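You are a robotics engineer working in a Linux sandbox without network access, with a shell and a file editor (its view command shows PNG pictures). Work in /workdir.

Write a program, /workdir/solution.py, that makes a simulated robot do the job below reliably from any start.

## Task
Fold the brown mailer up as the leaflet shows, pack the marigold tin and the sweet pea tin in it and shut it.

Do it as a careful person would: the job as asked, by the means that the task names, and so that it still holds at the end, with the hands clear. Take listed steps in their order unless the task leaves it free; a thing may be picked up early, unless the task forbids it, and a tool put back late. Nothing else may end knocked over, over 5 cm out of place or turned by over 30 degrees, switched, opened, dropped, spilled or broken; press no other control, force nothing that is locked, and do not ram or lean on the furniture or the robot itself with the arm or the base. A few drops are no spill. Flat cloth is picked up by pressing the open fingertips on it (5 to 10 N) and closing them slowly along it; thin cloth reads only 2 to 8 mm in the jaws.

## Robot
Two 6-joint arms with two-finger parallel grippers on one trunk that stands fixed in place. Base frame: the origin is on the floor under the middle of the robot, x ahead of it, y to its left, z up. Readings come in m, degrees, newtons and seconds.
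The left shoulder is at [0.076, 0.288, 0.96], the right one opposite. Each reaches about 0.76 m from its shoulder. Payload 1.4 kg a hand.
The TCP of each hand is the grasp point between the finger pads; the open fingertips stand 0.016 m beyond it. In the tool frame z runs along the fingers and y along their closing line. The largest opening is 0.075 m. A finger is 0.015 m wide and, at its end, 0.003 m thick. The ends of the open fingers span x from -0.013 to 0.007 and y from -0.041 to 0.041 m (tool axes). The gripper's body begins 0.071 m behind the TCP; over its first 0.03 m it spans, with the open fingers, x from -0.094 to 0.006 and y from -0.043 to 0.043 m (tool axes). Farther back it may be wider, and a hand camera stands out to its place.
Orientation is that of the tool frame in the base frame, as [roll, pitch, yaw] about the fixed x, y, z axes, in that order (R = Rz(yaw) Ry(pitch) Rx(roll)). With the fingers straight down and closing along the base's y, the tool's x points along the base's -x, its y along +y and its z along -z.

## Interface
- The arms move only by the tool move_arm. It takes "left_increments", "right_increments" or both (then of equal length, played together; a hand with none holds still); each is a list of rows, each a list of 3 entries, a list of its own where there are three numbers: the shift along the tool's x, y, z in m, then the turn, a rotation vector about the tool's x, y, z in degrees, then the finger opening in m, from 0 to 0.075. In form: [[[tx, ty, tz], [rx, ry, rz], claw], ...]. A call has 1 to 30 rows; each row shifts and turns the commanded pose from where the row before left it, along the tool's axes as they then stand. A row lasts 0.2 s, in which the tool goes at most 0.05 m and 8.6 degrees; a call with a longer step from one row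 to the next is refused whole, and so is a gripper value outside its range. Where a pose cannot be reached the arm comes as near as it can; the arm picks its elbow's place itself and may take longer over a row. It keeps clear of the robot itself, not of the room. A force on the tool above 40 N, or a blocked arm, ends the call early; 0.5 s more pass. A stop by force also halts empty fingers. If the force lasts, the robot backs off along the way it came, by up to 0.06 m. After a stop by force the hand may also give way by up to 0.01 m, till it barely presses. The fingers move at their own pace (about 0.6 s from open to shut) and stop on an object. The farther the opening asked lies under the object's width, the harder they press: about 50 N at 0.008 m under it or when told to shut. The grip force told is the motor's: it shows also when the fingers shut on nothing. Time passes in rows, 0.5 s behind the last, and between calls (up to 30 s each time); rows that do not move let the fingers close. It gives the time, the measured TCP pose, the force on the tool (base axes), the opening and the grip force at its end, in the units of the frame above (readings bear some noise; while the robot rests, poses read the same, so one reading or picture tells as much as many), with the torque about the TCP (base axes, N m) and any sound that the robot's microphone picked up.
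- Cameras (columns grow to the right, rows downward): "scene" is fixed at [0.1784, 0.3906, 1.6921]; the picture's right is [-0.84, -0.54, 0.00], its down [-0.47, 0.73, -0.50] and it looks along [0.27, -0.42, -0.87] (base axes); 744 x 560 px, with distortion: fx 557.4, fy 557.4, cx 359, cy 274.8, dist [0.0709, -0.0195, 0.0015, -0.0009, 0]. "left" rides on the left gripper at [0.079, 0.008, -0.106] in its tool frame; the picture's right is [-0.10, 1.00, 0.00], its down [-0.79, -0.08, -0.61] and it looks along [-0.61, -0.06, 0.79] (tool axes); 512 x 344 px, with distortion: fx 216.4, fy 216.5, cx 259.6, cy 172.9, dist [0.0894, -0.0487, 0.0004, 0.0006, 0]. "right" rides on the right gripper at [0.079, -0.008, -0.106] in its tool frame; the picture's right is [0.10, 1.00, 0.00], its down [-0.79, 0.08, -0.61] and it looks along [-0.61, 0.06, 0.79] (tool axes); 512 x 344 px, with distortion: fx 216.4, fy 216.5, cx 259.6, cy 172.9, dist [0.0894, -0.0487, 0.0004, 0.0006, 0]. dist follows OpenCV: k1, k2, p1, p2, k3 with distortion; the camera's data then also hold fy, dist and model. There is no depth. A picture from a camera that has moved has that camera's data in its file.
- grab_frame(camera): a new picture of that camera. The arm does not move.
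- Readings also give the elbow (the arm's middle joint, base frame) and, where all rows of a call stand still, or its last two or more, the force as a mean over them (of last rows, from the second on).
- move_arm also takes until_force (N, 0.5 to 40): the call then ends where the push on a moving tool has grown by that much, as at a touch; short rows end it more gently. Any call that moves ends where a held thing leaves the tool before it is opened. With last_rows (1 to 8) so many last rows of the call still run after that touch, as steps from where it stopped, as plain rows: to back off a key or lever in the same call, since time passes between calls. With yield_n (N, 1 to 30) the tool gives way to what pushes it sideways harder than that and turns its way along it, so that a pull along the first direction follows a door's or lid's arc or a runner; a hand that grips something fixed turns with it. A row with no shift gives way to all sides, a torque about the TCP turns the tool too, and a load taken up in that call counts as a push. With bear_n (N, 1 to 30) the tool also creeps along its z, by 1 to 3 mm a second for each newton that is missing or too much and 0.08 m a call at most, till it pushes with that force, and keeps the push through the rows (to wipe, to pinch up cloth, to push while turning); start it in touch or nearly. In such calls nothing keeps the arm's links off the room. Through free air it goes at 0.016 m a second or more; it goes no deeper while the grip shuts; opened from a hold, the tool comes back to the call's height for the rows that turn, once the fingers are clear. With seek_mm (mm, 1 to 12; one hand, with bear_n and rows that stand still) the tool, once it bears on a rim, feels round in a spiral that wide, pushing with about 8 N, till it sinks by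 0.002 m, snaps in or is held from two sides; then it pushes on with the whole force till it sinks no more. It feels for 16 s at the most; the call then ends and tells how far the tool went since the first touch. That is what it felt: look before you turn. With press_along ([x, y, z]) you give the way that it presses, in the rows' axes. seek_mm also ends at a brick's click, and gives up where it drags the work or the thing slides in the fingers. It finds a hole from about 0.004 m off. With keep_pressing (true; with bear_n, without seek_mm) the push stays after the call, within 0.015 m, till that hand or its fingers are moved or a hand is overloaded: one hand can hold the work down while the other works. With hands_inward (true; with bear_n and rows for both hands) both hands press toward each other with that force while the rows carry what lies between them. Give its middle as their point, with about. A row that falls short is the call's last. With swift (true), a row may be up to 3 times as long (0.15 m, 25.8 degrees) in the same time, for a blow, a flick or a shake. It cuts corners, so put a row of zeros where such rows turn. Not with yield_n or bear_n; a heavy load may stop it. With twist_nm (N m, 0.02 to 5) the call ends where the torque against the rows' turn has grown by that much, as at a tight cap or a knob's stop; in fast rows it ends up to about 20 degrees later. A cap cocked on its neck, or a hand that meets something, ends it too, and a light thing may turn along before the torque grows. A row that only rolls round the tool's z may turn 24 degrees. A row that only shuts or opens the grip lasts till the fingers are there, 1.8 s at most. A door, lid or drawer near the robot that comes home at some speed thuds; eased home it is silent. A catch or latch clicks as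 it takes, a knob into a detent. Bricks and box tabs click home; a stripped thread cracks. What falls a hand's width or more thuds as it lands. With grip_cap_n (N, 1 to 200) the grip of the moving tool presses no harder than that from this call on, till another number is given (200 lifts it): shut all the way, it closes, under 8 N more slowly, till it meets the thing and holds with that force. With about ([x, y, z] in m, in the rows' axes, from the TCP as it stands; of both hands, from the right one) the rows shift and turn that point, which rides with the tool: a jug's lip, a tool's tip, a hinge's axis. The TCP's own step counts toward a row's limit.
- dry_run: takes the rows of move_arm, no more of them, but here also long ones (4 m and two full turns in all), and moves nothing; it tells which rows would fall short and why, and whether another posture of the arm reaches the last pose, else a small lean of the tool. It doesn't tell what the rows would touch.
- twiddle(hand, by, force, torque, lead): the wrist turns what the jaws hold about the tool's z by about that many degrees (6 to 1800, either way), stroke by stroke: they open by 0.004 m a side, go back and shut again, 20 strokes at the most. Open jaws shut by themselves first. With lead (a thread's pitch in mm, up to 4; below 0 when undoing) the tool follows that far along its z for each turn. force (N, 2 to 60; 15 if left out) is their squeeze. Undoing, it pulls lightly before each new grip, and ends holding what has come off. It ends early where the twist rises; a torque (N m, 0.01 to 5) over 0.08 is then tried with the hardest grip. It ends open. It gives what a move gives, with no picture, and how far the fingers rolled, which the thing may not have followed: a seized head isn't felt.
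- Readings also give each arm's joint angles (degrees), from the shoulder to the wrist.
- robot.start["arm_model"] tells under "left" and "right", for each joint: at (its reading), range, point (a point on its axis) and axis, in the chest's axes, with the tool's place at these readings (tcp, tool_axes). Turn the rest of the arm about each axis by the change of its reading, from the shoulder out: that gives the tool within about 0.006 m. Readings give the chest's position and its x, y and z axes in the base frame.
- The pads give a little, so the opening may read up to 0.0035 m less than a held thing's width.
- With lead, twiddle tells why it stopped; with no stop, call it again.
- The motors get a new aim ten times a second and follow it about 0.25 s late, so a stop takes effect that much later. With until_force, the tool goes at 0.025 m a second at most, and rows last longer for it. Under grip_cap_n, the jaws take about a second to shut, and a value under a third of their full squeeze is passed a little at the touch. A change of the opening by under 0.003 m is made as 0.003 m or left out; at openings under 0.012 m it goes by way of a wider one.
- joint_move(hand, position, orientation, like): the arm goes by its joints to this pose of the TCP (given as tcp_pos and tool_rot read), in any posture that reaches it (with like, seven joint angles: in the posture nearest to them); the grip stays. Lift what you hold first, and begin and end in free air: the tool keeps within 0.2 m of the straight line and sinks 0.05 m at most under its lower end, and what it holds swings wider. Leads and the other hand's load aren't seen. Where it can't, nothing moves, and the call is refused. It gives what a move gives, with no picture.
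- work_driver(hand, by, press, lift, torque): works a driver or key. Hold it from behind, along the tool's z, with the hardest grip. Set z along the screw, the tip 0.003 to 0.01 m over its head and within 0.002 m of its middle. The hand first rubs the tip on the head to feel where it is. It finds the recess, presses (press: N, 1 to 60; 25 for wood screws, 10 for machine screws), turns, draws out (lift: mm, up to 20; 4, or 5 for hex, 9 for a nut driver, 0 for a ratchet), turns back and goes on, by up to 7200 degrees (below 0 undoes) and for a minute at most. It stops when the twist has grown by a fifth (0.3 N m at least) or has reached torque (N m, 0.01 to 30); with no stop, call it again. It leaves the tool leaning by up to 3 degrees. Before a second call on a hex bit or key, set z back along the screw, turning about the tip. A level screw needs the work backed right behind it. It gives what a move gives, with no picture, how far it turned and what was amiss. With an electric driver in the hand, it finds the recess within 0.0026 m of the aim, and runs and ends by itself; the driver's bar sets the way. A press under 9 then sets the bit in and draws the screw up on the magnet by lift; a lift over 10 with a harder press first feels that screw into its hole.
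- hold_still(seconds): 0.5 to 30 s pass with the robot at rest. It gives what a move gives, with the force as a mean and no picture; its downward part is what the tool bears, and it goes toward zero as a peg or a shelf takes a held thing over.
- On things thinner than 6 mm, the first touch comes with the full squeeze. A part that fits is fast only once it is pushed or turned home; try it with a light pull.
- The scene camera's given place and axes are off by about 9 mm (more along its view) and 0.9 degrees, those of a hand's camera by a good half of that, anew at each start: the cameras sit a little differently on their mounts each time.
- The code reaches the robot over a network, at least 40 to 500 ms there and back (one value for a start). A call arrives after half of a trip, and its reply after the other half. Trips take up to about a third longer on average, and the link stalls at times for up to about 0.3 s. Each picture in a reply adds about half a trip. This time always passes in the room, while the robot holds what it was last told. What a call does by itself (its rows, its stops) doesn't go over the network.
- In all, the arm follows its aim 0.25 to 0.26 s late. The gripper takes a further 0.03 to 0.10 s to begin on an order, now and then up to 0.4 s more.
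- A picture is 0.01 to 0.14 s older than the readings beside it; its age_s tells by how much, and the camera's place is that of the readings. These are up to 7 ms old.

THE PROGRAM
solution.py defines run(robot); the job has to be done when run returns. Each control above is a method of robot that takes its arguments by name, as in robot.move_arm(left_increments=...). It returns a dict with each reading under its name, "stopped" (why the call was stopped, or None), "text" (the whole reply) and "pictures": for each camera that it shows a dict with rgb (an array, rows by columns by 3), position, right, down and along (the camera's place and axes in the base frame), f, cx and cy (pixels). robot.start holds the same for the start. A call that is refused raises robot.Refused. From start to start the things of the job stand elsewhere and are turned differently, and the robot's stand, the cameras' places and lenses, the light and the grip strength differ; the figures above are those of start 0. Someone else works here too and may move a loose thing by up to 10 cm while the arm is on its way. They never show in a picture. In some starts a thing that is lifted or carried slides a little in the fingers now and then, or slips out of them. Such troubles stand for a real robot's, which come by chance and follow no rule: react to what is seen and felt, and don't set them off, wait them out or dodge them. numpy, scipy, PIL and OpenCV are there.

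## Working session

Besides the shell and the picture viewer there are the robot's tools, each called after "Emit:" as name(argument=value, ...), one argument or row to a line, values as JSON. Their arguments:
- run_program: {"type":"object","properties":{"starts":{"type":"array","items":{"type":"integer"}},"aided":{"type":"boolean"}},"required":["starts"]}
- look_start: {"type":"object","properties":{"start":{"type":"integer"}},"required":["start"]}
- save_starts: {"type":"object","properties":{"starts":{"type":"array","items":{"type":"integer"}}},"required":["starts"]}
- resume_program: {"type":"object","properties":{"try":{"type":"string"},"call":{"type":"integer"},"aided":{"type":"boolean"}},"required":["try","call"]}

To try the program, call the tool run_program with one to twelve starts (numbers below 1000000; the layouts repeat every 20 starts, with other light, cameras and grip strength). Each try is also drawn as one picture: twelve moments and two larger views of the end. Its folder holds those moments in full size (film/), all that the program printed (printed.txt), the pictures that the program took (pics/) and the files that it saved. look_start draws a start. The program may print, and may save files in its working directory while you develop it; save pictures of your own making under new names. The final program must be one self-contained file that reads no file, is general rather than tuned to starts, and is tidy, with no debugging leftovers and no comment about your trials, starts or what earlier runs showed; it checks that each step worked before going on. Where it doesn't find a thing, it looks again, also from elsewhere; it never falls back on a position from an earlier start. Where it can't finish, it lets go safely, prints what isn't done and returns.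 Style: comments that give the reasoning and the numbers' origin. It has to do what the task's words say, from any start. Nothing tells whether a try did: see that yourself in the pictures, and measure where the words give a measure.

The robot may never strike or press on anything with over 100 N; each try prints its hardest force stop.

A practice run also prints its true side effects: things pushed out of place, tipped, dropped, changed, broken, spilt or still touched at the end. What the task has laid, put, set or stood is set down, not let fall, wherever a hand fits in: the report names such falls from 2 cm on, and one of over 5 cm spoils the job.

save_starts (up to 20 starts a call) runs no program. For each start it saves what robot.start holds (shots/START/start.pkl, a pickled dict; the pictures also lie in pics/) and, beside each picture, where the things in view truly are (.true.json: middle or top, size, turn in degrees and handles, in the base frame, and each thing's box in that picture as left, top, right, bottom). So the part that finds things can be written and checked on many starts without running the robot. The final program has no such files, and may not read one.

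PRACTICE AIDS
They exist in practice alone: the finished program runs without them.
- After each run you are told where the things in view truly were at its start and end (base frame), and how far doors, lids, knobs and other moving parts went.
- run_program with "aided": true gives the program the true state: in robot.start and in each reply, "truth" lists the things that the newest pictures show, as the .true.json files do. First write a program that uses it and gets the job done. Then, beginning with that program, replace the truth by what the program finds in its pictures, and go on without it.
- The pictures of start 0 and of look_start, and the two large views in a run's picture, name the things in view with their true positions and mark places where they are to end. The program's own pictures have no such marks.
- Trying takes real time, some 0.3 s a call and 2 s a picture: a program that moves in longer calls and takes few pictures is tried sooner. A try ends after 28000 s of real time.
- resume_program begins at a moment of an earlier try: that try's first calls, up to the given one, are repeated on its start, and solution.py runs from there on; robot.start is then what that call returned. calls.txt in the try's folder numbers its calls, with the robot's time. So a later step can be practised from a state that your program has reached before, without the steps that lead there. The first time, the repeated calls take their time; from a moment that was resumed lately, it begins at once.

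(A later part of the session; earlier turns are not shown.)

```bash
cd /workdir; cat src/g_strokes.py
```

```text
# ---- The strokes ----

FRONT, BACK = -Y, Y
# The flaps that are prised off the table: a point of the free edge, the way out over it, and how far off the crease is.
PRISED = {"left inner": ((-193, 0), -X, 50.3), "right inner": ((193, 0), X, 50.3),
          "front": ((25, -105.4), FRONT, 51.9), "tuck": ((0, 257), BACK, 47.2)}
HOOKED = 55     # a side flap whose two upper creases add up to more than this has been rolled over before


def side_of(name):
    return 1 if name.startswith("right") else -1


def tilted(out, tilt):
    return turn(np.cross(Z, out), tilt)


def blend(table, count):
    """Rows of numbers filled in evenly, `count` steps from each given row to the next."""
    table = np.array(table, float)
    return [row for a, b in zip(table, table[1:]) for row in np.linspace(a, b, count + 1)[1:]]


def prise_key(name, notches, reach, tilt, height=CARD, press=0, **more):
    """The jaws so many notches wider than a flap, the outer tip `reach` beyond its edge, tilted about the inner tip."""
    edge, out, length = PRISED[name]
    gap, swing = length + notches * NOTCH, tilted(out, tilt)
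    pivot = vec(*edge, height) + (reach - gap - FINGER) * out
    return Key(pivot + swing @ out * (gap / 2 + FINGER), swing, gap, -press * Z, **more)


def prise_roll(name, notches):
    return [prise_key(name, notches, 0, -angle, press=16, angles={name: angle}) for angle in (5, 21, 37)]


def prise_stroke(name):
    """Starts a flap that lies flat. One fingertip presses the card at the crease, the other stands on the table
    and is shut against the flap's edge; then the hand rolls about the crease and friction carries the edge up.
    From 37 degrees the flap sinks back to about 13. The hand lands 3 degrees tilted, as the outer tip stands lower."""
    key, up = partial(prise_key, name, 7), dict(angles={name: 14})
    return Stroke(leanings(PRISED[name][1], range(-24, 25, 6), 0.3), above=[key(7, 3, 45, touching=False)],
                  near=[key(7, 3, 10)], land=[key(7, 3, press=22)], roll=prise_roll(name, 0),
                  away=[key(19, -37, press=4, **up), key(19, -37, 12, **up), key(19, -18, 50, **up)])


def hold_stroke(spot, shifts):
    """Shut fingertips press the floor on the table, hard enough for some 7 N of friction."""
    above = [Key(spot + 75 * Z, touching=False)]
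    return Stroke(pointings(range(0, 56, 11), shifts), above=above, near=[Key(spot + 10 * Z)],
                  press=[Key(spot), Key(spot + CARD * Z, force=-12 * Z)], away=[Key(spot + 10 * Z)] + above)


def wedge_runs(edge, out, depth=5):
    """Shut fingers, laid low, slide under an edge that has been prised up."""
    key = lambda reach, height, **more: Key(edge + reach * out + (height + 2.4) * Z, tilted(out, WEDGE), **more)
    return dict(above=[key(16, 45, touching=False)], near=[key(12, 8), key(7, 0.5)], under=[key(-depth, 0.5)])


def wall_key(name, out, along, radius, angle, tilt, pushing=True, **others):
    """A fingertip on the outer face of the front or back wall."""
    angles = {name: angle, **others}
    point, way = on_panel(name, angles, along, out[1] * (53.5 + radius), FINGER)
    # The crease takes about 50 N mm to start and twice that when folded right over; past 140 degrees
    # the flat ears meet the side flaps and have to be bent back as well.
    torque = 45 + 0.35 * angle + 7.5 * max(angle - 138, 0)
    return Key(point, tilted(out, tilt), force=pushing * way * torque / radius, angles=angles)


def overfold_runs(name, out, along, radius, others=lambda angle: {}):
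    """Card springs back by up to 66 degrees, so a wall that is to stand has to go to about 150."""
    def key(angle, pushing):
        lever = np.interp(angle, (72, 125), (radius, 41))
        return wall_key(name, out, along, lever, angle, 50, pushing, **others(angle))

    stands = {name: 91, **others(91), **{f"{side} {name} ear": -30 for side in ("left", "right")}}
    back = [key(a, False) for a in np.linspace(155, 70, 9)]
    for left in back[-3:]:
        left.angles = stands
    clear = vec(along, 0, 0) + 90 * out
    return dict(over=[key(a, True) for a in np.linspace(72, 165, 13)], back=back,
                away=[Key(clear + h * Z, tilted(out, 50), angles=stands, touching=False) for h in (40, 70)])


def front_stroke():
    along = 25      # beside the notch
    rise = [wall_key("front", FRONT, along, *row) for row in blend([(47, 5, WEDGE), (46, 35, WEDGE), (42, 65, 50)], 4)]
    return Stroke(leanings(FRONT, range(-30, 31, 10)), **wedge_runs(vec(along, -105.4, 0), FRONT), rise=rise,
                  **overfold_runs("front", FRONT, along, 40))


def back_stroke():
    """The back wall has no free edge. So the fingertip lifts the tuck's edge, and slides down under lid and
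    wall as these get steep enough to make room for the hand. It slides in a zigzag, which turns most of its friction
    sideways: dragging straight down, that would hold the wall down and fold the lid instead."""
    rise, sways = [], [0] * 5 + [15, -15] * 7 + [0]
    path = blend([(252, 0, 0, 12), (250, 16, 15, 15), (200, 24, 22, 12), (155, 46, 21, 12), (89, 66, 8, 12)], 5)
    for u, (v, back, lid, tuck) in zip(sways, path):
        angles = dict(back=back, lid=lid, tuck=tuck)
        point, way = on_panel("tuck" if v > 209.8 else "lid" if v > 105.4 else "back", angles, u, v, FINGER)
        rise.append(Key(point, tilted(BACK, WEDGE), force=way * (60 + 0.35 * back) / (v - 53.5), angles=angles))
    # In the end the lid comes to lie on the hand that holds the floor, and gives a little there.
    lid = lambda angle: dict(lid=np.clip(132 - angle, -33, 6), tuck=np.clip(140 - angle, -14, 11))
    return Stroke(leanings(BACK, range(-30, 31, 10)), **wedge_runs(vec(0, 257, 0), BACK), rise=rise,
                  **overfold_runs("back", BACK, 0, 35, lid))


def ear_stroke(name, angles):
    """A fingertip sweeps the ear round its upright crease, and so far on that it springs back to square.

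    It pushes low down, leans away from the ear and keeps the fingers' flare from its top edge: a push higher up would
    tip the wall in and jam the ear on the side flap. Behind, the hand has to come in under the lid's wing, and turns
    along to bring its wide side past it.
    """
    side, wall = side_of(name), -1 if "front" in name else 1

    def key(radius, angle, now, torque=0, height=None, **more):
        turned = max(angle, 0)
        height = np.interp(angle, (-40, 0, 70, 150), (20, 8, 16, 22)) if height is None else height
        point, way = on_panel(name, {**angles, name: angle}, side * (83.4 + radius), wall * (53.5 + height), 5)
        heading, tilt = (17 - 0.43 * turned, 42 + 0.08 * turned) if wall > 0 else (0.3 * turned - 35, 33)
        swing = turn(Z, side * heading) @ tilted(side * X, tilt)
        return Key(point, swing, force=way * torque / radius, angles={name: now}, **more)

    rest = angles.get(name, 0)
    flare_away = [(grasp(jaws(turn(Z, -side * spin) @ (side * Y))), abs(spin - 30) / 10) for spin in (15, 30, 45)]
    return Stroke(leanings(side * X, range(-10, 11, 5), 0.2) if wall > 0 else flare_away,
                  above=[key(42, rest - 22, rest, height=72, touching=False)],
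                  near=[key(40, rest - 22, rest, touching=False)],
                  over=[key(38, a, a + 10, 15 + 0.15 * a) for a in np.linspace(rest, 168, 15)],
                  back=[key(38, a, max(a + 10, 85)) for a in np.linspace(153, 55, 7)],
                  away=[key(55, 50, 85, height=h, touching=False) for h in (30, 75)])


def square_stroke(name, angles):
    """Folding the ears tips their wall outward, and they then stand too high for a side flap to roll over them.
    So the jaws take one of them by its faces, and turn it with the wall till it stands on the floor."""
    out, now = FRONT if name == "front" else BACK, min(angles[name], 88)

    def key(angle, height=28, gap=CARD, press=0, **more):
        swing = tilted(out, 90 - angle)
        return Key(53.5 * out + swing @ (height * Z - 27 * out), swing, gap, -press * Z, {name: min(angle, 90)}, **more)

    # Toward the ear's tip, the hand has more room by the lid.
    spots = lambda further: [u * X - further * (out + 0.4 * Z) for u in (-84, 84)]
    grasps = [(G, cost + further / 4) for further in (0, 6, 12)
              for G, cost in leanings(X, range(-64, 65, 4), 0.1, spots(further))]
    return Stroke(grasps, above=[key(now, 75, 30, touching=False)], near=[key(now, gap=30)], shut=[key(now)],
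                  right=[key(angle, press=3) for angle in np.linspace(now, 95, 5)[1:]],
                  away=[key(90, height, 30, touching=height < 50) for height in (28, 75)])


def side_angles(side, outer, top, inner):
    """Once a side flap is upright, it holds the ears square, and they hold the front and back wall."""
    held = dict.fromkeys(("front", "back", f"{side} front ear", f"{side} back ear"), 90) if outer >= 90 else {}
    return {**held, f"{side} outer": min(outer, 90), f"{side} top": top, f"{side} inner": inner}


def flap_key(side, radius, outer, top, inner, tilt, gap=0, off=0, **more):
    """The inner fingertip on the side flap's last panel, or `off` it."""
    out, angles = side_of(side) * X, side_angles(side, outer, top, inner)
    point, way = on_panel(f"{side} inner", {**angles, f"{side} outer": outer}, out[0] * (142.7 + radius), 0, 1.2 + off)
    swing, force = tilted(out, tilt), (off == 0) * way * (35 + 0.25 * inner) / radius
    return Key(point + swing @ out * (gap + FINGER) / 2, swing, gap, force, angles, **more)


def side_grasps(side):
    return leanings(side_of(side) * X, range(-48, 49, 6), 0.1, [(0, v, 0) for v in (-20, -10, 0, 10, 20)])


def flap_stroke(side):
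    """Raises the side flap until the outer wall stands against the ears. Let go, it sinks back to about 50 degrees."""
    out, sunk = side_of(side) * X, (50, 14, 14)
    rise = blend([(41, 0, 0, 12, WEDGE), (41, 25, 6, 17, WEDGE), (41, 60, 16, 26, 45), (38, 95, 30, 30, 30)], 5)
    return Stroke(side_grasps(side), **wedge_runs(193 * out, out, 9), rise=[flap_key(side, *row) for row in rise],
                  back=[flap_key(side, *row, off=2) for row in blend([rise[-1], (35, *sunk, 35)], 5)],
                  away=[flap_key(side, r, *sunk, 35, off=25, touching=False) for r in (35, 60)])


def upright(side, angles):
    """Whether a side stands, with its inner wall hanging down inside the box."""
    outer, top, inner = (angles.get(f"{side} {part}", 0) for part in ("outer", "top", "inner"))
    return outer > 80 and outer + top + inner > 235


def roll_stroke(side, angles):
    """The inner of two open fingers rolls the flap over the ears. The jaws come down astride the wall, which takes
    the inner wall down. Shut lightly and slid down the wall, they drag its tabs into the floor's slots.

    The two upper creases are only 5 mm apart, and the softer one takes most of the fold. If that is the second, the
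    inner wall hangs 3 mm too high to latch, and the flap springs out again and stays hooked. Then the outer finger
    raises the wall, and the other one's pad first presses the ridge flat, with the 20 N that so short a lever needs.
    If the side stands and only its tabs have missed their slots, the jaws come straight down.
    """
    out, (outer, top, inner) = side_of(side) * X, (angles[f"{side} {part}"] for part in ("outer", "top", "inner"))

    def astride(height, gap, top, inner, down=0):
        """The outer finger lies along the wall's outer face, at u = 86.5."""
        folds = side_angles(side, 90, top, inner)
        return Key((86.5 - gap / 2) * out + height * Z, gap=gap, force=-down * Z, angles=folds)

    def propping(outer, tilt, gap, hook, height=40, down=0, back=0, **more):
        """The outer fingertip so high up the outer wall, or drawn `back` from it."""
        swing, folds = tilted(out, tilt), side_angles(side, outer, hook / 2, hook / 2)
        point, way = on_panel(f"{side} outer", folds, out[0] * (85.7 + height), 0, 1.2 + (back > 0) * 6)
        middle = point + swing @ (back * Z - (gap + FINGER) / 2 * out)
        return Key(middle, swing, gap, (back == 0) * 3 * way - down * Z, folds, **more)

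    if upright(side, angles):
        first = dict(above=[Key(66.5 * out + 105 * Z, gap=40, touching=False)],
                     near=[astride(65, 40, top, inner)], over=[astride(50, 40, top, inner)])
    elif top + inner < HOOKED:
        now = min(outer, 88), top, inner
        over = blend([(27, *now, 30), (27, 92, 28, 24, 20), (27, 92, 48, 42, 5), (28, 92, 58, 52, 0)], 5)
        first = dict(above=[flap_key(side, 70, *now, 30, 46, 25, touching=False)],
                     near=[flap_key(side, 27, *now, 30, 46, 18, touching=False)],
                     over=[flap_key(side, *row, 46) for row in over])
    else:
        now, hook = min(outer, 88), partial(max, top + inner)
        over = blend([(now, WEDGE, 75, hook(0), 40, 0), (90, WEDGE, 75, hook(0), 40, 0), (90, 62, 31, hook(80), 36, 0),
                      (90, 62, 31, 120, 20, 0), (90, 62, 31, 120, 20, 22), (90, 62, 31, 120, 26, 0),
                      (90, 30, 34, 120, 40, 0), (90, 8, 39, 120, 40, 0)], 3)
        first = dict(above=[propping(now, WEDGE, 75, hook(0), back=55, touching=False)],
                     near=[propping(now, WEDGE, 75, hook(0), back=1)], over=[propping(*row) for row in over])
    done = side_angles(side, 90, 90, 90)
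    return Stroke(side_grasps(side), **first,
                  down=[astride(32, 40, 66, 62, 2), astride(15, 37, 74, 70, 2)],
                  shut=[astride(h, gap, 94 - 0.55 * gap, 94.5 - 0.65 * gap)
                        for h, gap in ((15, 27), (24, 17), (27, 7))],
                  home=[astride(h, 6.5, 90, 90, down) for h, down in ((25, 10), (21, 14))],
                  away=[Key(83.3 * out + h * Z, gap=30, angles=done, touching=h < 50) for h in (22, 75)])


def home_stroke(side):
    """Shut fingertips, set with their width across a side wall, press on its top."""
    key = lambda height, **more: Key(vec(83.3 * side_of(side), 0, 53.5 + height), **more)
    grasps = leanings(BACK, range(-24, 25, 8), 0.3, [(0, v, 0) for v in (-20, -10, 0)])
    return Stroke(grasps, above=[key(50, touching=False)], near=[key(8)], press=[key(1), key(0, force=-18 * Z)],
                  away=[key(8), key(50, touching=False)])


def wing_stroke(side, angles):
    """The front one of two open fingers sweeps the wing round, low down so that the lid does not fold instead.
    Then the other finger is behind the lid, and the jaws fold the wing right over."""
    name, sign, lid = f"{side} wing", side_of(side), angles["lid"]

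    def key(fold, radius, gap, give=0, height=44, off=0, **more):
        folds = {"back": 90, "lid": lid + give, name: fold}
        point, way = on_panel(name, folds, sign * (78 + radius), 105.4 + height, 1.5 + off)
        force = (off == 0 and fold < 135) * way * (35 + 0.2 * fold) / radius
        return Key(point + (gap + FINGER) / 2 * BACK, gap=gap, force=force, angles=folds, **more)

    rest = angles.get(name, 0)
    give = np.interp(rest, (0, 35), (24, 14))      # the lid yields by some 25 degrees before a fresh crease does
    sweep = blend([(rest, 28, 48, 0, 36), (max(rest, 35), 31, 50, give, 40), (max(rest, 65), 32, 52, give - 2, 45),
                   (100, 31, 52, give / 3, 46), (125, 29, 44, 0, 44)], 3)
    shut = [key(fold, 28, gap) for fold, gap in ((140, 22), (160, 12), (172, 6))]
    away = [Key(vec(sign * u, 40, w), gap=70, angles={name: 95}, touching=u < 120)
            for u, w in ((62, 92), (100, 105), (135, 135))]
    above, near = (key(rest, 28, 48, 0, 36, 18, touching=False) for _ in range(2))
    above.frame[:3, 3] += 40 * sign * X + 30 * Z
    return Stroke(leanings(BACK, [sign * lean for lean in range(-80, -49, 5)], 0), above=[above], near=[near],
                  sweep=[key(*row) for row in sweep], shut=shut, away=away)


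def tuck_stroke(angles, bent, rest):
    """The jaws take the tuck by its faces. That lets them set the folds of back wall, lid and tuck all at once:
    first to `bent`, then to about where these will spring back to."""
    def key(back, lid, tuck, radius=31, gap=CARD, **more):
        folds = dict(back=back, lid=lid, tuck=tuck)
        T = panel_poses(folds)["tuck"]
        return Key(apply(T, (0, 209.8 + radius, CARD / 2)), T[:3, :3] @ turn(X, -90), gap, angles=folds, **more)

    now = angles["back"], angles["lid"], angles["tuck"]
    return Stroke(leanings(Y, range(-60, 61, 10), 0.05, [(u, 0, 0) for u in (-40, 0, 40)]),
                  above=[key(*now, 80, gap=55, touching=False)], near=[key(*now, gap=55)], shut=[key(*now)],
                  bend=[key(*row) for row in blend([now, bent], 10)],
                  back=[key(*row) for row in blend([bent, rest], 5)],
                  away=[key(*rest, r, gap=40, touching=r < 50) for r in (31, 80)])


def tin_stroke(spot, grasps, opening, lift):
    """Down to a tin's place and up again, with the fingertips at half its height."""
    key = lambda height: Key(spot + (TIN_HEIGHT / 2 + height) * Z, gap=opening, touching=False)
    return Stroke(grasps, above=[key(lift)], near=[key(30), key(12)], down=[key(0)], away=[key(0), key(30), key(lift)])


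def tin_grasp(lean):
    """The pads' middles, 6 mm behind the tips, lie on the tin's axis."""
    R = jaws(Y, 0, lean)
    return grasp(R, 6 * R[:, 2] * [1, 1, 0])


def all_round(G, cost=0, pitch=10):
    return [(pose(0 * Z, turn(Z, way)) @ G, cost) for way in range(0, 360, pitch)]


def pick_stroke(tin, box, grasps):
    return tin_stroke(apply(inverse(box), tin.place[:3, 3] + (tin.height - TIN_HEIGHT) * Z), grasps, 75, 50)


def tuck_key(lid, tuck, spare=6, off=0, **more):
    """The front finger on the tuck's outer face, or `off` it; the other one is `spare` over the lid."""
    folds, gap, radius = dict(back=90, lid=lid, tuck=tuck), 40, 33
    point, way = on_panel("tuck", folds, 0, 209.8 + radius, 1 + off)
    swing = tilted(FRONT, np.degrees(np.arcsin((radius * sin(tuck) + spare) / gap)) + lid - 90)
    push = (off == 0) * np.clip(0.045 * (tuck - 55), 0, 2.6)
    # Past a right angle that push tends to open the lid; the other finger, 55 mm from the hinge, makes up for it.
    down = (tuck > 90) * max(45 - push * (radius + 104.4 * cos(tuck)), 0) / 55
    force = push * way + down * on_panel("lid", folds, 0, 0)[1]
    return Key(point + swing @ BACK * gap / 2, swing, gap, force, folds, **more)


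def lower_stroke(angles):
    """Folds the lid half down, so that it springs back to about 25 degrees and leaves room for a hand behind it."""
    def key(lid, tuck, off=0, **more):
        point = on_panel("tuck", dict(back=90, lid=lid, tuck=tuck), 0, 209.8 + 34, FINGER + off)[0]
        return Key(point, tilted(FRONT, 0.3 * (lid + tuck) - 14), angles=dict(lid=lid, tuck=tuck), **more)

    lid, tuck = angles["lid"], angles["tuck"]
    return Stroke(leanings(FRONT, range(-40, 41, 10), 0.1), above=[key(lid, tuck, 40, touching=False)],
                  near=[key(lid, tuck, 12, touching=False)],
                  draw=[key(*row) for row in blend([(lid, tuck), (58, tuck + 12)], 10)],
                  away=[key(a, tuck, off) for a, off in ((50, 2), (38, 2), (25, 4), (25, 45))])


def lid_stroke(angles):
    """The front one of two open fingers bends the tuck in while the other keeps the lid from rising. Once the tuck
    is inside, the front finger rises over the wall and lets it go, and the finger on top presses the lid home.

    At first the lid has to give way faster than the tuck, or the fingertip would slip toward the crease. The tuck's
    edge clears the front wall from a bend of 102 degrees on; 130 is aimed at, as each mm of play costs two.
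    """
    def on_top(lid, tilt, gap, down, off=0, **more):
        folds, swing = dict(back=90, lid=lid, tuck=min(180 - lid, 105)), tilted(FRONT, tilt)
        point = on_panel("lid", folds, 0, 160, off)[0]
        return Key(point + swing @ FRONT * gap / 2, swing, gap, -down * Z, folds, **more)

    lid, tuck = angles["lid"], angles["tuck"]
    low = min(lid + 22, 53)
    bend = blend([(lid, tuck, 6), (low, tuck + 13, 5), (low + 2, max(tuck + 20, 85), 3), (low + 3, 130, 1)], 4)
    return Stroke(leanings(FRONT, range(-40, 41, 10), 0.1), above=[tuck_key(lid, tuck, off=40, touching=False)],
                  near=[tuck_key(lid, tuck, off=12, touching=False)], bend=[tuck_key(*row) for row in bend],
                  sink=[tuck_key(*row) for row in blend([bend[-1], (72, 130, 1)], 4)],
                  press=[on_top(72, 12, 46, 1.5), on_top(72, 3, 66, 1.5), on_top(82, 1, 66, 3), on_top(91, 0, 66, 6)],
                  away=[on_top(90, 0, 66, 0, off, touching=off < 50) for off in (0, 10, 60)])


def stop_stroke():
    """Shut fingertips stand against the back wall, so that the box cannot slide away from a push on the tuck.
    They had better nudge it than leave a gap, since the other hand takes its aim afterward."""
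    key = lambda off, height, **more: Key(vec(0, 54.3 + off, height), **more)
    clear = [key(15, 35, touching=False), key(30, 70, touching=False)]
    return Stroke(pointings(range(11, 67, 11)), above=clear[1:], near=clear[:1], press=[key(-1.5, 38)], away=clear)


def carry_stroke(way, grasps, point, swing=np.eye(3)):
    """The jaws take standing card by its faces, and slide the box along `way`, its poses in its present frame."""
    def key(height, moved=np.eye(4), gap=CARD, **more):
        return Key(point + height * swing[:, 2], swing, gap, moved=moved, **more)

    return Stroke(grasps, above=[key(55, gap=40, touching=False)], near=[key(0, gap=40)], shut=[key(0)],
                  slide=[key(3, T) for T in way[:-1]] + [key(0, way[-1])],
                  away=[key(height, way[-1], gap=30, touching=height == 0) for height in (0, 55)])


def wall_carry(way, sides):
    """By the front wall, or by a finished side wall. With a way that goes nowhere the jaws just hold the box."""
    grasps = leanings(FRONT, range(-50, 51, 10), 0.1, [(u, -54, 0) for u in (-45, -25, 25, 45)])
    grasps += leanings(X, range(-50, 51, 10), 0.1, [(u, v, 0) for u in (-83, 83) for v in (-25, 0)]) * sides
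    return carry_stroke(way, grasps, 27 * Z)


def tuck_carry(way, angles):
    """By the tuck, while the lid stands up. The empty box is so light that the creases below hardly give."""
    T = panel_poses(angles)["tuck"]
    grasps = leanings(Y, range(-50, 51, 10), 0.1, [(u, 0, 0) for u in (-30, 0, 30)])
    return carry_stroke(way, grasps, apply(T, (0, 232, CARD / 2)), T[:3, :3] @ turn(X, -90))


def drag_stroke(way, spot, press=12, tilts=(0, 12, 24)):
    """Shut fingertips press the flat blank at a spot, and draw that along `way`, the blank's poses in its present
    frame. The hand does not turn along. The card's friction on the table is some 0.45 of the press."""
    key = lambda height, moved=np.eye(4), **more: Key(spot + height * Z, moved[:3, :3].T, moved=moved, **more)
    moves = np.diff([apply(T, spot) for T in [np.eye(4), *way]], axis=0)
    slide = [key(CARD, T, force=press * (0.45 * move / max(np.linalg.norm(move), 2) - Z))
             for T, move in zip(way, moves)]
    return Stroke(pointings(tilts), above=[key(60, touching=False)], near=[key(10)],
                  press=[key(CARD, force=-press * Z)], slide=slide, away=[key(h, way[-1]) for h in (CARD, 10, 60)])
```

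```bash
cd /workdir; cat src/f_plan.py src/m_mover.py
```

```text
# ---- Planning strokes ----


class Thing:
    """Something that stands on the table, as a block with rounded corners, whose sides may lean back."""

    def __init__(self, place, half, radius, height, lean=0):
        self.place, self.half, self.radius, self.height, self.lean = place, half, radius, height, lean

    def beside(self, points):
        local = (points[..., :2] - self.place[:2, 3]) @ self.place[:2, :2]
        out = abs(local) - self.half
        return np.linalg.norm(np.maximum(out, 0), axis=-1) + np.minimum(out.max(-1), 0) - self.radius

    def distance(self, points):
        up = points[..., 2] - TABLE
        return np.maximum(self.beside(points) + self.lean * up, up - self.height)


def room_among(things, poses, points):
    """For each pose, how far the points that ride on it stay from all things, up to 40 mm."""
    room, middle = np.full(len(poses), 40.0), (points.min(0) + points.max(0)) / 2
    for thing in things:
        size = np.linalg.norm(points - middle, axis=1).max()
        near = thing.distance(poses[:, :3, :3] @ middle + poses[:, :3, 3]) < size + 40
        placed_points = points @ poses[near, :3, :3].transpose(0, 2, 1) + poses[near, None, :3, 3]
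        room[near] = np.minimum(room[near], thing.distance(placed_points).min(1))
    return room


def arm_room(things, arm, poses, gap):
    """The same for a hand with its wrist and forearm."""
    balls = arm.chain.balls(poses)
    return np.min([room_among(things, poses, hand_points(gap, 3))] +
                  [(thing.distance(balls) - BALLS).min(1) for thing in things], 0)


class Key:
    """A moment of a stroke, in the box's frame: the middle between the fingertips and how the hand is swung
    about it, the opening, the force to exert, the fold angles by then, and whether the tips touch anything.
    A stroke that slides the box also says how far that has `moved` by then."""

    def __init__(self, point, swing=np.eye(3), gap=0, force=(0, 0, 0), angles=None, touching=True, moved=np.eye(4)):
        self.frame, self.gap, self.force = moved @ pose(point, swing), gap, vec(*force)
        self.angles, self.touching, self.moved = angles or {}, bool(touching), moved

    def varied(self, shift, more_force=0):
        key = copy(self)
        key.frame, key.force = pose(shift) @ self.frame, self.force + more_force
        return key

    def in_the_way(self, points, T):
        """The points that the hand, at pose T, is not meant to touch: not those at its tips or between its jaws."""
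        if not self.touching:
            return points
        x, y, z = ((points - T[:3, 3]) @ T[:3, :3]).T
        at_tips = x ** 2 + (abs(y) - self.gap / 2) ** 2 + (z - 16) ** 2 < 17 ** 2
        return points[~(at_tips | (0 < self.gap < 15) & (abs(y) < 11) & (z > -60))]


def grasp(R, shift=(0, 0, 0)):
    """The tool's pose in a key's frame, set so that the lowest corner of the 10 x 5 mm tips is on its level."""
    return pose(shift + (5 * abs(R[2, 0]) + 2.3 * abs(R[2, 1])) * Z - 16 * R[:, 2], R)


def leanings(out, leans, cost=0.15, shifts=((0, 0, 0),)):
    """Grasps that close along `out`, each with its cost: the less it leans, the better."""
    least = min(map(np.linalg.norm, shifts))
    return [(grasp(jaws(out, 0, lean, spin), shift), cost * abs(lean) + 0.03 * (np.linalg.norm(shift) - least))
            for lean in leans for spin in (0, 180) for shift in shifts]


def pointings(tilts, shifts=((0, 0, 0),), cost=0.1):
    """Grasps for shut fingers that only press, and so may come from any side."""
    return [(grasp(jaws(turn(Z, way) @ X, tilt, 0, spin), shift), cost * tilt + 0.03 * np.linalg.norm(shift))
            for tilt in tilts for way in range(0, 360, 15 if tilt else 45) for spin in range(0, 360 if tilt else 45, 45)
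            for shift in shifts]


NO_GO = -99.0


def merit_of(slack, room):
    """Up to 12 degrees of slack in the joints and 12 mm of room count; under 1 and 3 it is not tried."""
    return np.where((slack >= 1) & (room >= 3), np.minimum(slack, 12) + np.minimum(room, 12) - 12, NO_GO)


class Stroke:
    """What a hand does in one go: named runs of keys, and the grasps that might do for them."""

    def __init__(self, grasps, **runs):
        self.grasps, self.costs = np.array([G for G, _ in grasps]), np.array([cost for _, cost in grasps])
        self.runs = runs
        self.keys = [key for run in runs.values() for key in run]
        self.checked = self.keys[:1] + [key for run in runs.values() for key in run[(len(run) - 1) % 3::3]]

    def among(self, angles):
        """Notes where the card stands at each key, given the folds that the stroke leaves alone."""
        cards, rims = ([apply(key.moved, card_points({**angles, **key.angles}, points)) for key in self.checked]
                       for points in (GRIDS, RIMS))
        self.raised = [points[points[:, 2] > 4] for points in cards]      # what lies flat counts as table
        self.rim = thinned(np.vstack(rims), 8)
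        return self

    def reach(self, arm, boxes, bench, usable, keys):
        """The slack and the room among other things, for each place of the box and each usable grasp."""
        slack, room = np.full((2, len(boxes), len(self.grasps)), NO_GO)
        place, which = np.nonzero(np.broadcast_to(usable, slack.shape))
        least, roll = np.full(len(place), 99.0), None
        for key in keys:
            poses = boxes[place] @ key.frame @ self.grasps[which]
            now = arm.slack(poses, boxes[place, :3, :3] @ key.force)
            before, roll = roll, arm.chain.rough(poses)[0][:, 5]
            if before is not None:
                now[abs(roll - before) > 150] = NO_GO       # the roll would jump from one end of its range to the other
            if key.touching and key.frame[2, 3] < 4:
                now[poses[:, 0, 3] < bench.edge + 15 + key.gap / 2] = NO_GO     # there is no table under the tips
            least = np.minimum(least, now)
            place, which, roll, least = (part[least >= 1] for part in (place, which, roll, least))
        slack[place, which], room[place, which] = least, 40
        for key in self.checked:
            around = arm_room(bench.things.values(), arm, boxes[place] @ key.frame @ self.grasps[which], key.gap)
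            room[place, which] = np.minimum(room[place, which], around - 6)     # their places are less sure
            place, which = (part[around >= 9] for part in (place, which))
        return slack, room

    def room(self, G, leeway, arm=None, box=None, busy=()):
        """How far a grasp keeps from table and card, and from `busy`: the card and the arm that the other hand moves.
        Card gives when it is grazed, so it may be allowed some leeway."""
        least, other, busy = 12, busy[2:], list(zip(busy, (leeway, 0)))
        if any(hand_clearance(self.keys[2].frame @ G, 0, points[::8]) + spare < 3 for points, spare in busy):
            return 0        # most grasps fail this quick test already
        for key, own in zip(self.checked, self.raised):
            T = key.frame @ G
            balls, least = arm and arm.balls_in(box, T), min(least, apply(T, HAND_CORNERS[:-1])[:, 2].min())
            for points, spare in [(own, leeway)] + busy * key.touching:
                least = min(least, hand_clearance(T, key.gap, key.in_the_way(points, T)) + spare)
                if arm:
                    least = min(least, wrist_clearance(balls, points, spare) + spare)
                if least < 3:
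                    return least
            if other and key.touching:
                least = min(least, arms_apart((T[None], balls[None]), other))
        return least

    def chart(self, arms, boxes, bench):
        """For each arm, the merit of the best grasp at each of many places of the box."""
        card = np.array([self.room(G, bench.leeway) for G in self.grasps])
        found = [self.reach(arm, boxes, bench, card >= 3, self.checked) for arm in arms]
        return [(merit_of(slack, np.minimum(room, card)) - self.costs).max(1) for slack, room in found]

    def choose(self, arm, box, bench, busy=(), shy=0):
        """The best grasp at one place, with its merit. `shy` is a cost per mm for keeping toward the other arm."""
        (slack,), (room,) = self.reach(arm, box[None], bench, True, self.keys)
        toward = arm.chain.sense * (box @ self.keys[-1].frame @ self.grasps @ vec(0, 0, -120, 1))[:, 1]
        shyness = shy * (toward - toward.min())
        bound, best, chosen = merit_of(slack, room) - self.costs - shyness, NO_GO, (NO_GO, None)
        for k in np.argsort(-bound):
            if bound[k] <= best + 0.5:
                break
            by_card = self.room(self.grasps[k], bench.leeway, arm, box, busy)
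            merit = merit_of(slack[k], min(room[k], by_card)) - self.costs[k]
            if merit - shyness[k] > best:
                best, chosen = merit - shyness[k], (merit, self.grasps[k])
        return chosen

    def swept(self, arm, box, G):
        """All that the card passes through and all that the arm does, as points; then the arm's poses and balls."""
        poses = np.array([key.frame @ G for key in self.checked])
        balls = arm.balls_in(box, poses)
        hand = [arm_points(T, key.gap, own) for key, T, own in zip(self.checked, poses, balls)]
        return thinned(np.vstack(self.raised)), thinned(np.vstack(hand)), poses, balls


class Step:
    """A part of the job that is done with the box in one place: one hand's stroke, while the other may hold.
    If the box cannot be moved afterwards, the place has to suit the step that comes `then` as well."""

    def __init__(self, angles, stroke, hold=None, hands=("left", "right"), then=None):
        self.stroke, self.hold, self.hands, self.then = stroke.among(angles), hold and hold.among(angles), hands, then

    def chart(self, boxes, bench):
        """A quick rating of many places. The holding hand is only asked to be able to reach the floor."""
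        arms, merits = [bench.arms[hand] for hand in self.hands], np.full(len(boxes), NO_GO)
        free = bench.margin(boxes, self.stroke.rim) > 15
        ratings = self.stroke.chart(arms, boxes[free], bench)
        for arm, rating in zip(arms, ratings) if self.hold else ():
            far = np.linalg.norm(boxes[free, :2, 3] - arm.partner.chain.points[0, :2], axis=1)
            rating -= np.interp(far, (480, 620, 680), (0, 6, 99))
        merits[free] = np.max(ratings, 0)
        return np.minimum(merits, self.then.chart(boxes, bench)) if self.then else merits

    def plan(self, box, bench, margin=6):
        """(merit, grip for the stroke, grip for the holding hand) at one place, or None."""
        plans, following = [], self.then.plan(box, bench) if self.then else (np.inf,)
        if not following or bench.margin(box[None], self.stroke.rim)[0] <= margin:
            return None
        for arm in map(bench.arms.get, self.hands):
            tried = None
            for shy in (0, 0.04, 0.2):
                merit, G = self.stroke.choose(arm, box, bench, shy=shy)
                if G is None or np.array_equal(G, tried):
                    continue
                grip, tried = Grip(bench, arm, self.stroke, G), G
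                if not self.hold:
                    plans.append((min(merit, following[0]), grip, None))
                    break
                held, H = self.hold.choose(arm.partner, box, bench, self.stroke.swept(arm, box, G))
                if H is not None:
                    plans.append((min(merit, held + 6), grip, Grip(bench, arm.partner, self.hold, H)))
                if held > 0:
                    break
        return max(plans, key=lambda plan: plan[0], default=None)


# ---- Bringing the box to where the arms can work on it ----

PLACES = np.array(list(product(range(225, 560, 25), range(-30, 451, 30), range(-180, 180, 15))), float)
BOXES = np.array([placed(*place) for place in PLACES])
# Where a hand may press the blank, as long as the wall that the spot hangs on lies flat.
DRAG_SPOTS = [(None, 115, 0), (None, 50, -35), ("front", 105, -75), ("back", 105, 75),
              ("back", 50, 130), ("back", 50, 190)]
MOVE_COST = 7       # so much merit is given up rather than move the box
GOOD_ENOUGH = 1.5   # some 7 degrees of slack and 7 mm of room


def arc(place, other):
    """The box's poses on the even curve from one place to another, on which it turns about a fixed pole."""
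    *chord, swing = turned_near(other, place) - place
    parts = np.linspace(0, 1, int(haul(place, other) / 14) + 2)[1:]
    lengths = parts * np.sinc(parts * swing / 360) / np.sinc(swing / 360)
    shifts = lengths[:, None] * (turn(Z, (parts - 1) * swing / 2) @ vec(*chord, 0))
    return pose(vec(*place[:2], TABLE) + shifts, turn(Z, place[2] + parts * swing))


class Mover(Surveyor):
    """The arms cannot point back at their shoulders, so the box has to be turned and shifted to suit each step."""

    def __init__(self, robot):
        super().__init__(robot)
        self.charts, self.worker = {}, self.arms["left"]
        self.tried = defaultdict(list)      # for each task, where the box lay at each attempt

    def outlook(self, tasks):
        """What each place is worth for these tasks to come, if the box is moved whenever that pays."""
        worth = np.zeros(len(PLACES))
        for task in reversed(tasks):
            if task.name not in self.charts:
                self.charts[task.name] = task.step(task.before).chart(BOXES, self)
            worth += self.charts[task.name] - self.charts[task.name].max()
            worth = np.maximum(worth - worth.max(), -MOVE_COST)
        return worth

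    def way_to(self, goal):
        """The first leg of a free way for the box, which may go round one corner; None if there is no such way."""
        now, card = placement(self.box), thinned(card_points(self.angles, RIMS), 8)
        margin = min(15, self.margin(self.box[None], card)[0] - 2)
        corners = PLACES[self.margin(BOXES, card) > 15]
        for corner in [goal, *corners[np.argsort(haul(corners, now) + haul(corners, goal))[:600]]]:
            way = np.vstack([arc(now, corner), arc(corner, goal)])
            if haul(now, corner) > 5 and self.margin(way, card).min() > margin:
                return list(inverse(self.box) @ arc(now, corner))
        return None

    def best_place(self, step, chart, later):
        worth = chart - chart.max() + self.outlook(later) - haul(PLACES, placement(self.box)) / 150
        if self.angles.get("back", 0) < 70:     # it takes both hands to fetch a flat blank back
            for arm in self.arms.values():
                worth -= np.interp(cdist(PLACES[:, :2], arm.chain.points[:1, :2])[:, 0], (620, 760), (0, 8))
        for _ in range(25):
            k = worth.argmax()
            if chart[k] <= NO_GO / 2:
                break
            plan = step.plan(BOXES[k], self)
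            if plan and plan[0] > chart[k] - 4 and self.way_to(PLACES[k]):
                return PLACES[k], plan[0]
            worth[haul(PLACES, PLACES[k]) < 50] -= 3       # its neighbours are likely to fail alike
            worth[k] = -np.inf
        raise NoWay("there is no place for the box where the arms can work on it")

    def arrange(self, task, later):
        """Where no plan keeps well clear of the card, one that grazes it has to do."""
        for self.leeway in (0, 5):
            with suppress(NoWay):
                return self.bring_to_hand(task, later)
        self.leeway = 12
        return self.bring_to_hand(task, later)

    def bring_to_hand(self, task, later):
        """Returns the grips for a task, once the box lies where it can be done, and not where it has failed twice."""
        goal, promised = None, np.inf
        shunned = lambda places: sum(8 * (haul(places, place) < 70) for place in self.tried[task.name][1:])
        for slides in range(10):
            step, now = task.step(self.angles), placement(self.box)
            margin = min(6, self.margin(self.box[None], card_points(self.angles, RIMS))[0] - 5)  # no worse than it lies
            chart, plan = step.chart(BOXES, self) - shunned(PLACES), step.plan(self.box, self, margin)
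            arrived = goal is not None and haul(now, goal) < 25
            wanted = min(chart.max() - MOVE_COST, GOOD_ENOUGH, promised - 3) - slides / 2
            if plan and (arrived or plan[0] - shunned(now) > wanted):
                return plan[1:]
            try:
                if goal is None or arrived:
                    goal, promised = self.best_place(step, chart, later)
                self.slide_toward(goal)
            except NoWay:
                if plan:
                    return plan[1:]
                raise
        raise Trouble("the box does not get to its place")

    def drag_steps(self, way):
        """Two fingertips of one hand only skid when they try to turn the blank; so each hand takes a spot of its own.
        These are the steps for the three handiest pairs of spots. The hand with the shorter way only presses lightly,
        as the card under it brakes the turn."""
        spots = [vec(side * u, v, 0) for side in (-1, 1) for wall, u, v in DRAG_SPOTS if self.angles.get(wall, 0) < 5]
        lie = np.array([apply(T, spots) for T in (self.box, self.box @ way[-1])])
        far = [np.linalg.norm(lie[..., :2] - handy, axis=-1).max(0) ** 2 for handy in ((380, 330), (380, -330))]
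        pairs = sorted((left + right, k, m) for (k, left), (m, right) in product(*map(enumerate, far))
                       if np.linalg.norm(spots[k] - spots[m]) > 190)
        lengths = np.linalg.norm(lie[1] - lie[0], axis=1) + 1
        press = lambda own, other: 3 + 12 * lengths[own] / max(lengths[own], lengths[other])
        drag = lambda own, other: drag_stroke(way, spots[own], press(own, other))
        return [Step(self.angles, drag(k, m), drag(m, k), ["left"]) for _, k, m in pairs[:3]]

    def slide_steps(self, way):
        if self.angles.get("front", 0) > 60:
            yield Step(self.angles, wall_carry(way, len(self.locked) > 10))
        if self.angles.get("back", 0) > 70 and self.angles.get("lid", 0) < 15 and not self.packed:
            yield Step(self.angles, tuck_carry(way, self.angles))
        if self.angles.get("front", 0) <= 60:
            yield from self.drag_steps(way)

    def fetch_steps(self, goal):
        """Where the hands get no proper hold of the box, one draws it along by its floor, and it may turn as it likes:
        toward its goal, or else toward the middle of the table."""
        now, card = placement(self.box), thinned(card_points(self.angles, RIMS), 8)
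        margin = min(10, self.margin(self.box[None], card)[0] - 2)
        for target, length in product((goal[:2], (380, 120), (340, 160), (420, 160)), (100, 50)):
            shift = vec(*target - now[:2], 0)
            way = arc(now, now + shift * min(1, length / (np.linalg.norm(shift) + 1)))
            if np.linalg.norm(shift) > 35 and self.margin(way, card).min() > margin:
                way = list(inverse(self.box) @ way)
                for spot in (25 * Y, -15 * Y, 45 * X, -45 * X):
                    yield way, Step(self.angles, drag_stroke(way, spot, tilts=range(0, 49, 12)))

    def slide_toward(self, goal):
        """Slides the box as far along its way as the hands can in one go."""
        way = self.way_to(goal) or []
        ways = [way[:count] for count in range(len(way), 0, -max(1, len(way) // 8))]
        choices = chain(((way, step) for way in ways for step in self.slide_steps(way)), self.fetch_steps(goal))
        for way, step in choices:
            plan = step.plan(self.box, self, -20)
            if plan:
                break
        else:
            raise NoWay("no hand can slide the box")
        _, grip, mate = plan
        self.begin(grip, mate).take_hold()
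        self.trail = [self.box] + [self.box @ T for T in way]
        if mate:
            grip.arm.move_together(zip(grip.stations("slide"), mate.stations("slide")))
            mate.let_go()
        else:
            grip.play("slide", step=20)
        grip.let_go()
        self.box = self.box @ way[-1]
        self.inspect()

    def begin(self, grip, holder=None):
        """Brings the hands to their strokes; each checks with its own camera where the box is before it goes down."""
        self.worker = grip.arm
        self.park(grip.arm if holder else grip.arm.partner)
        if holder:
            holder.come()
            self.aim_at_box(holder)
            holder.take_hold()
        grip.come()
        self.aim_at_box(grip)
        return grip
```

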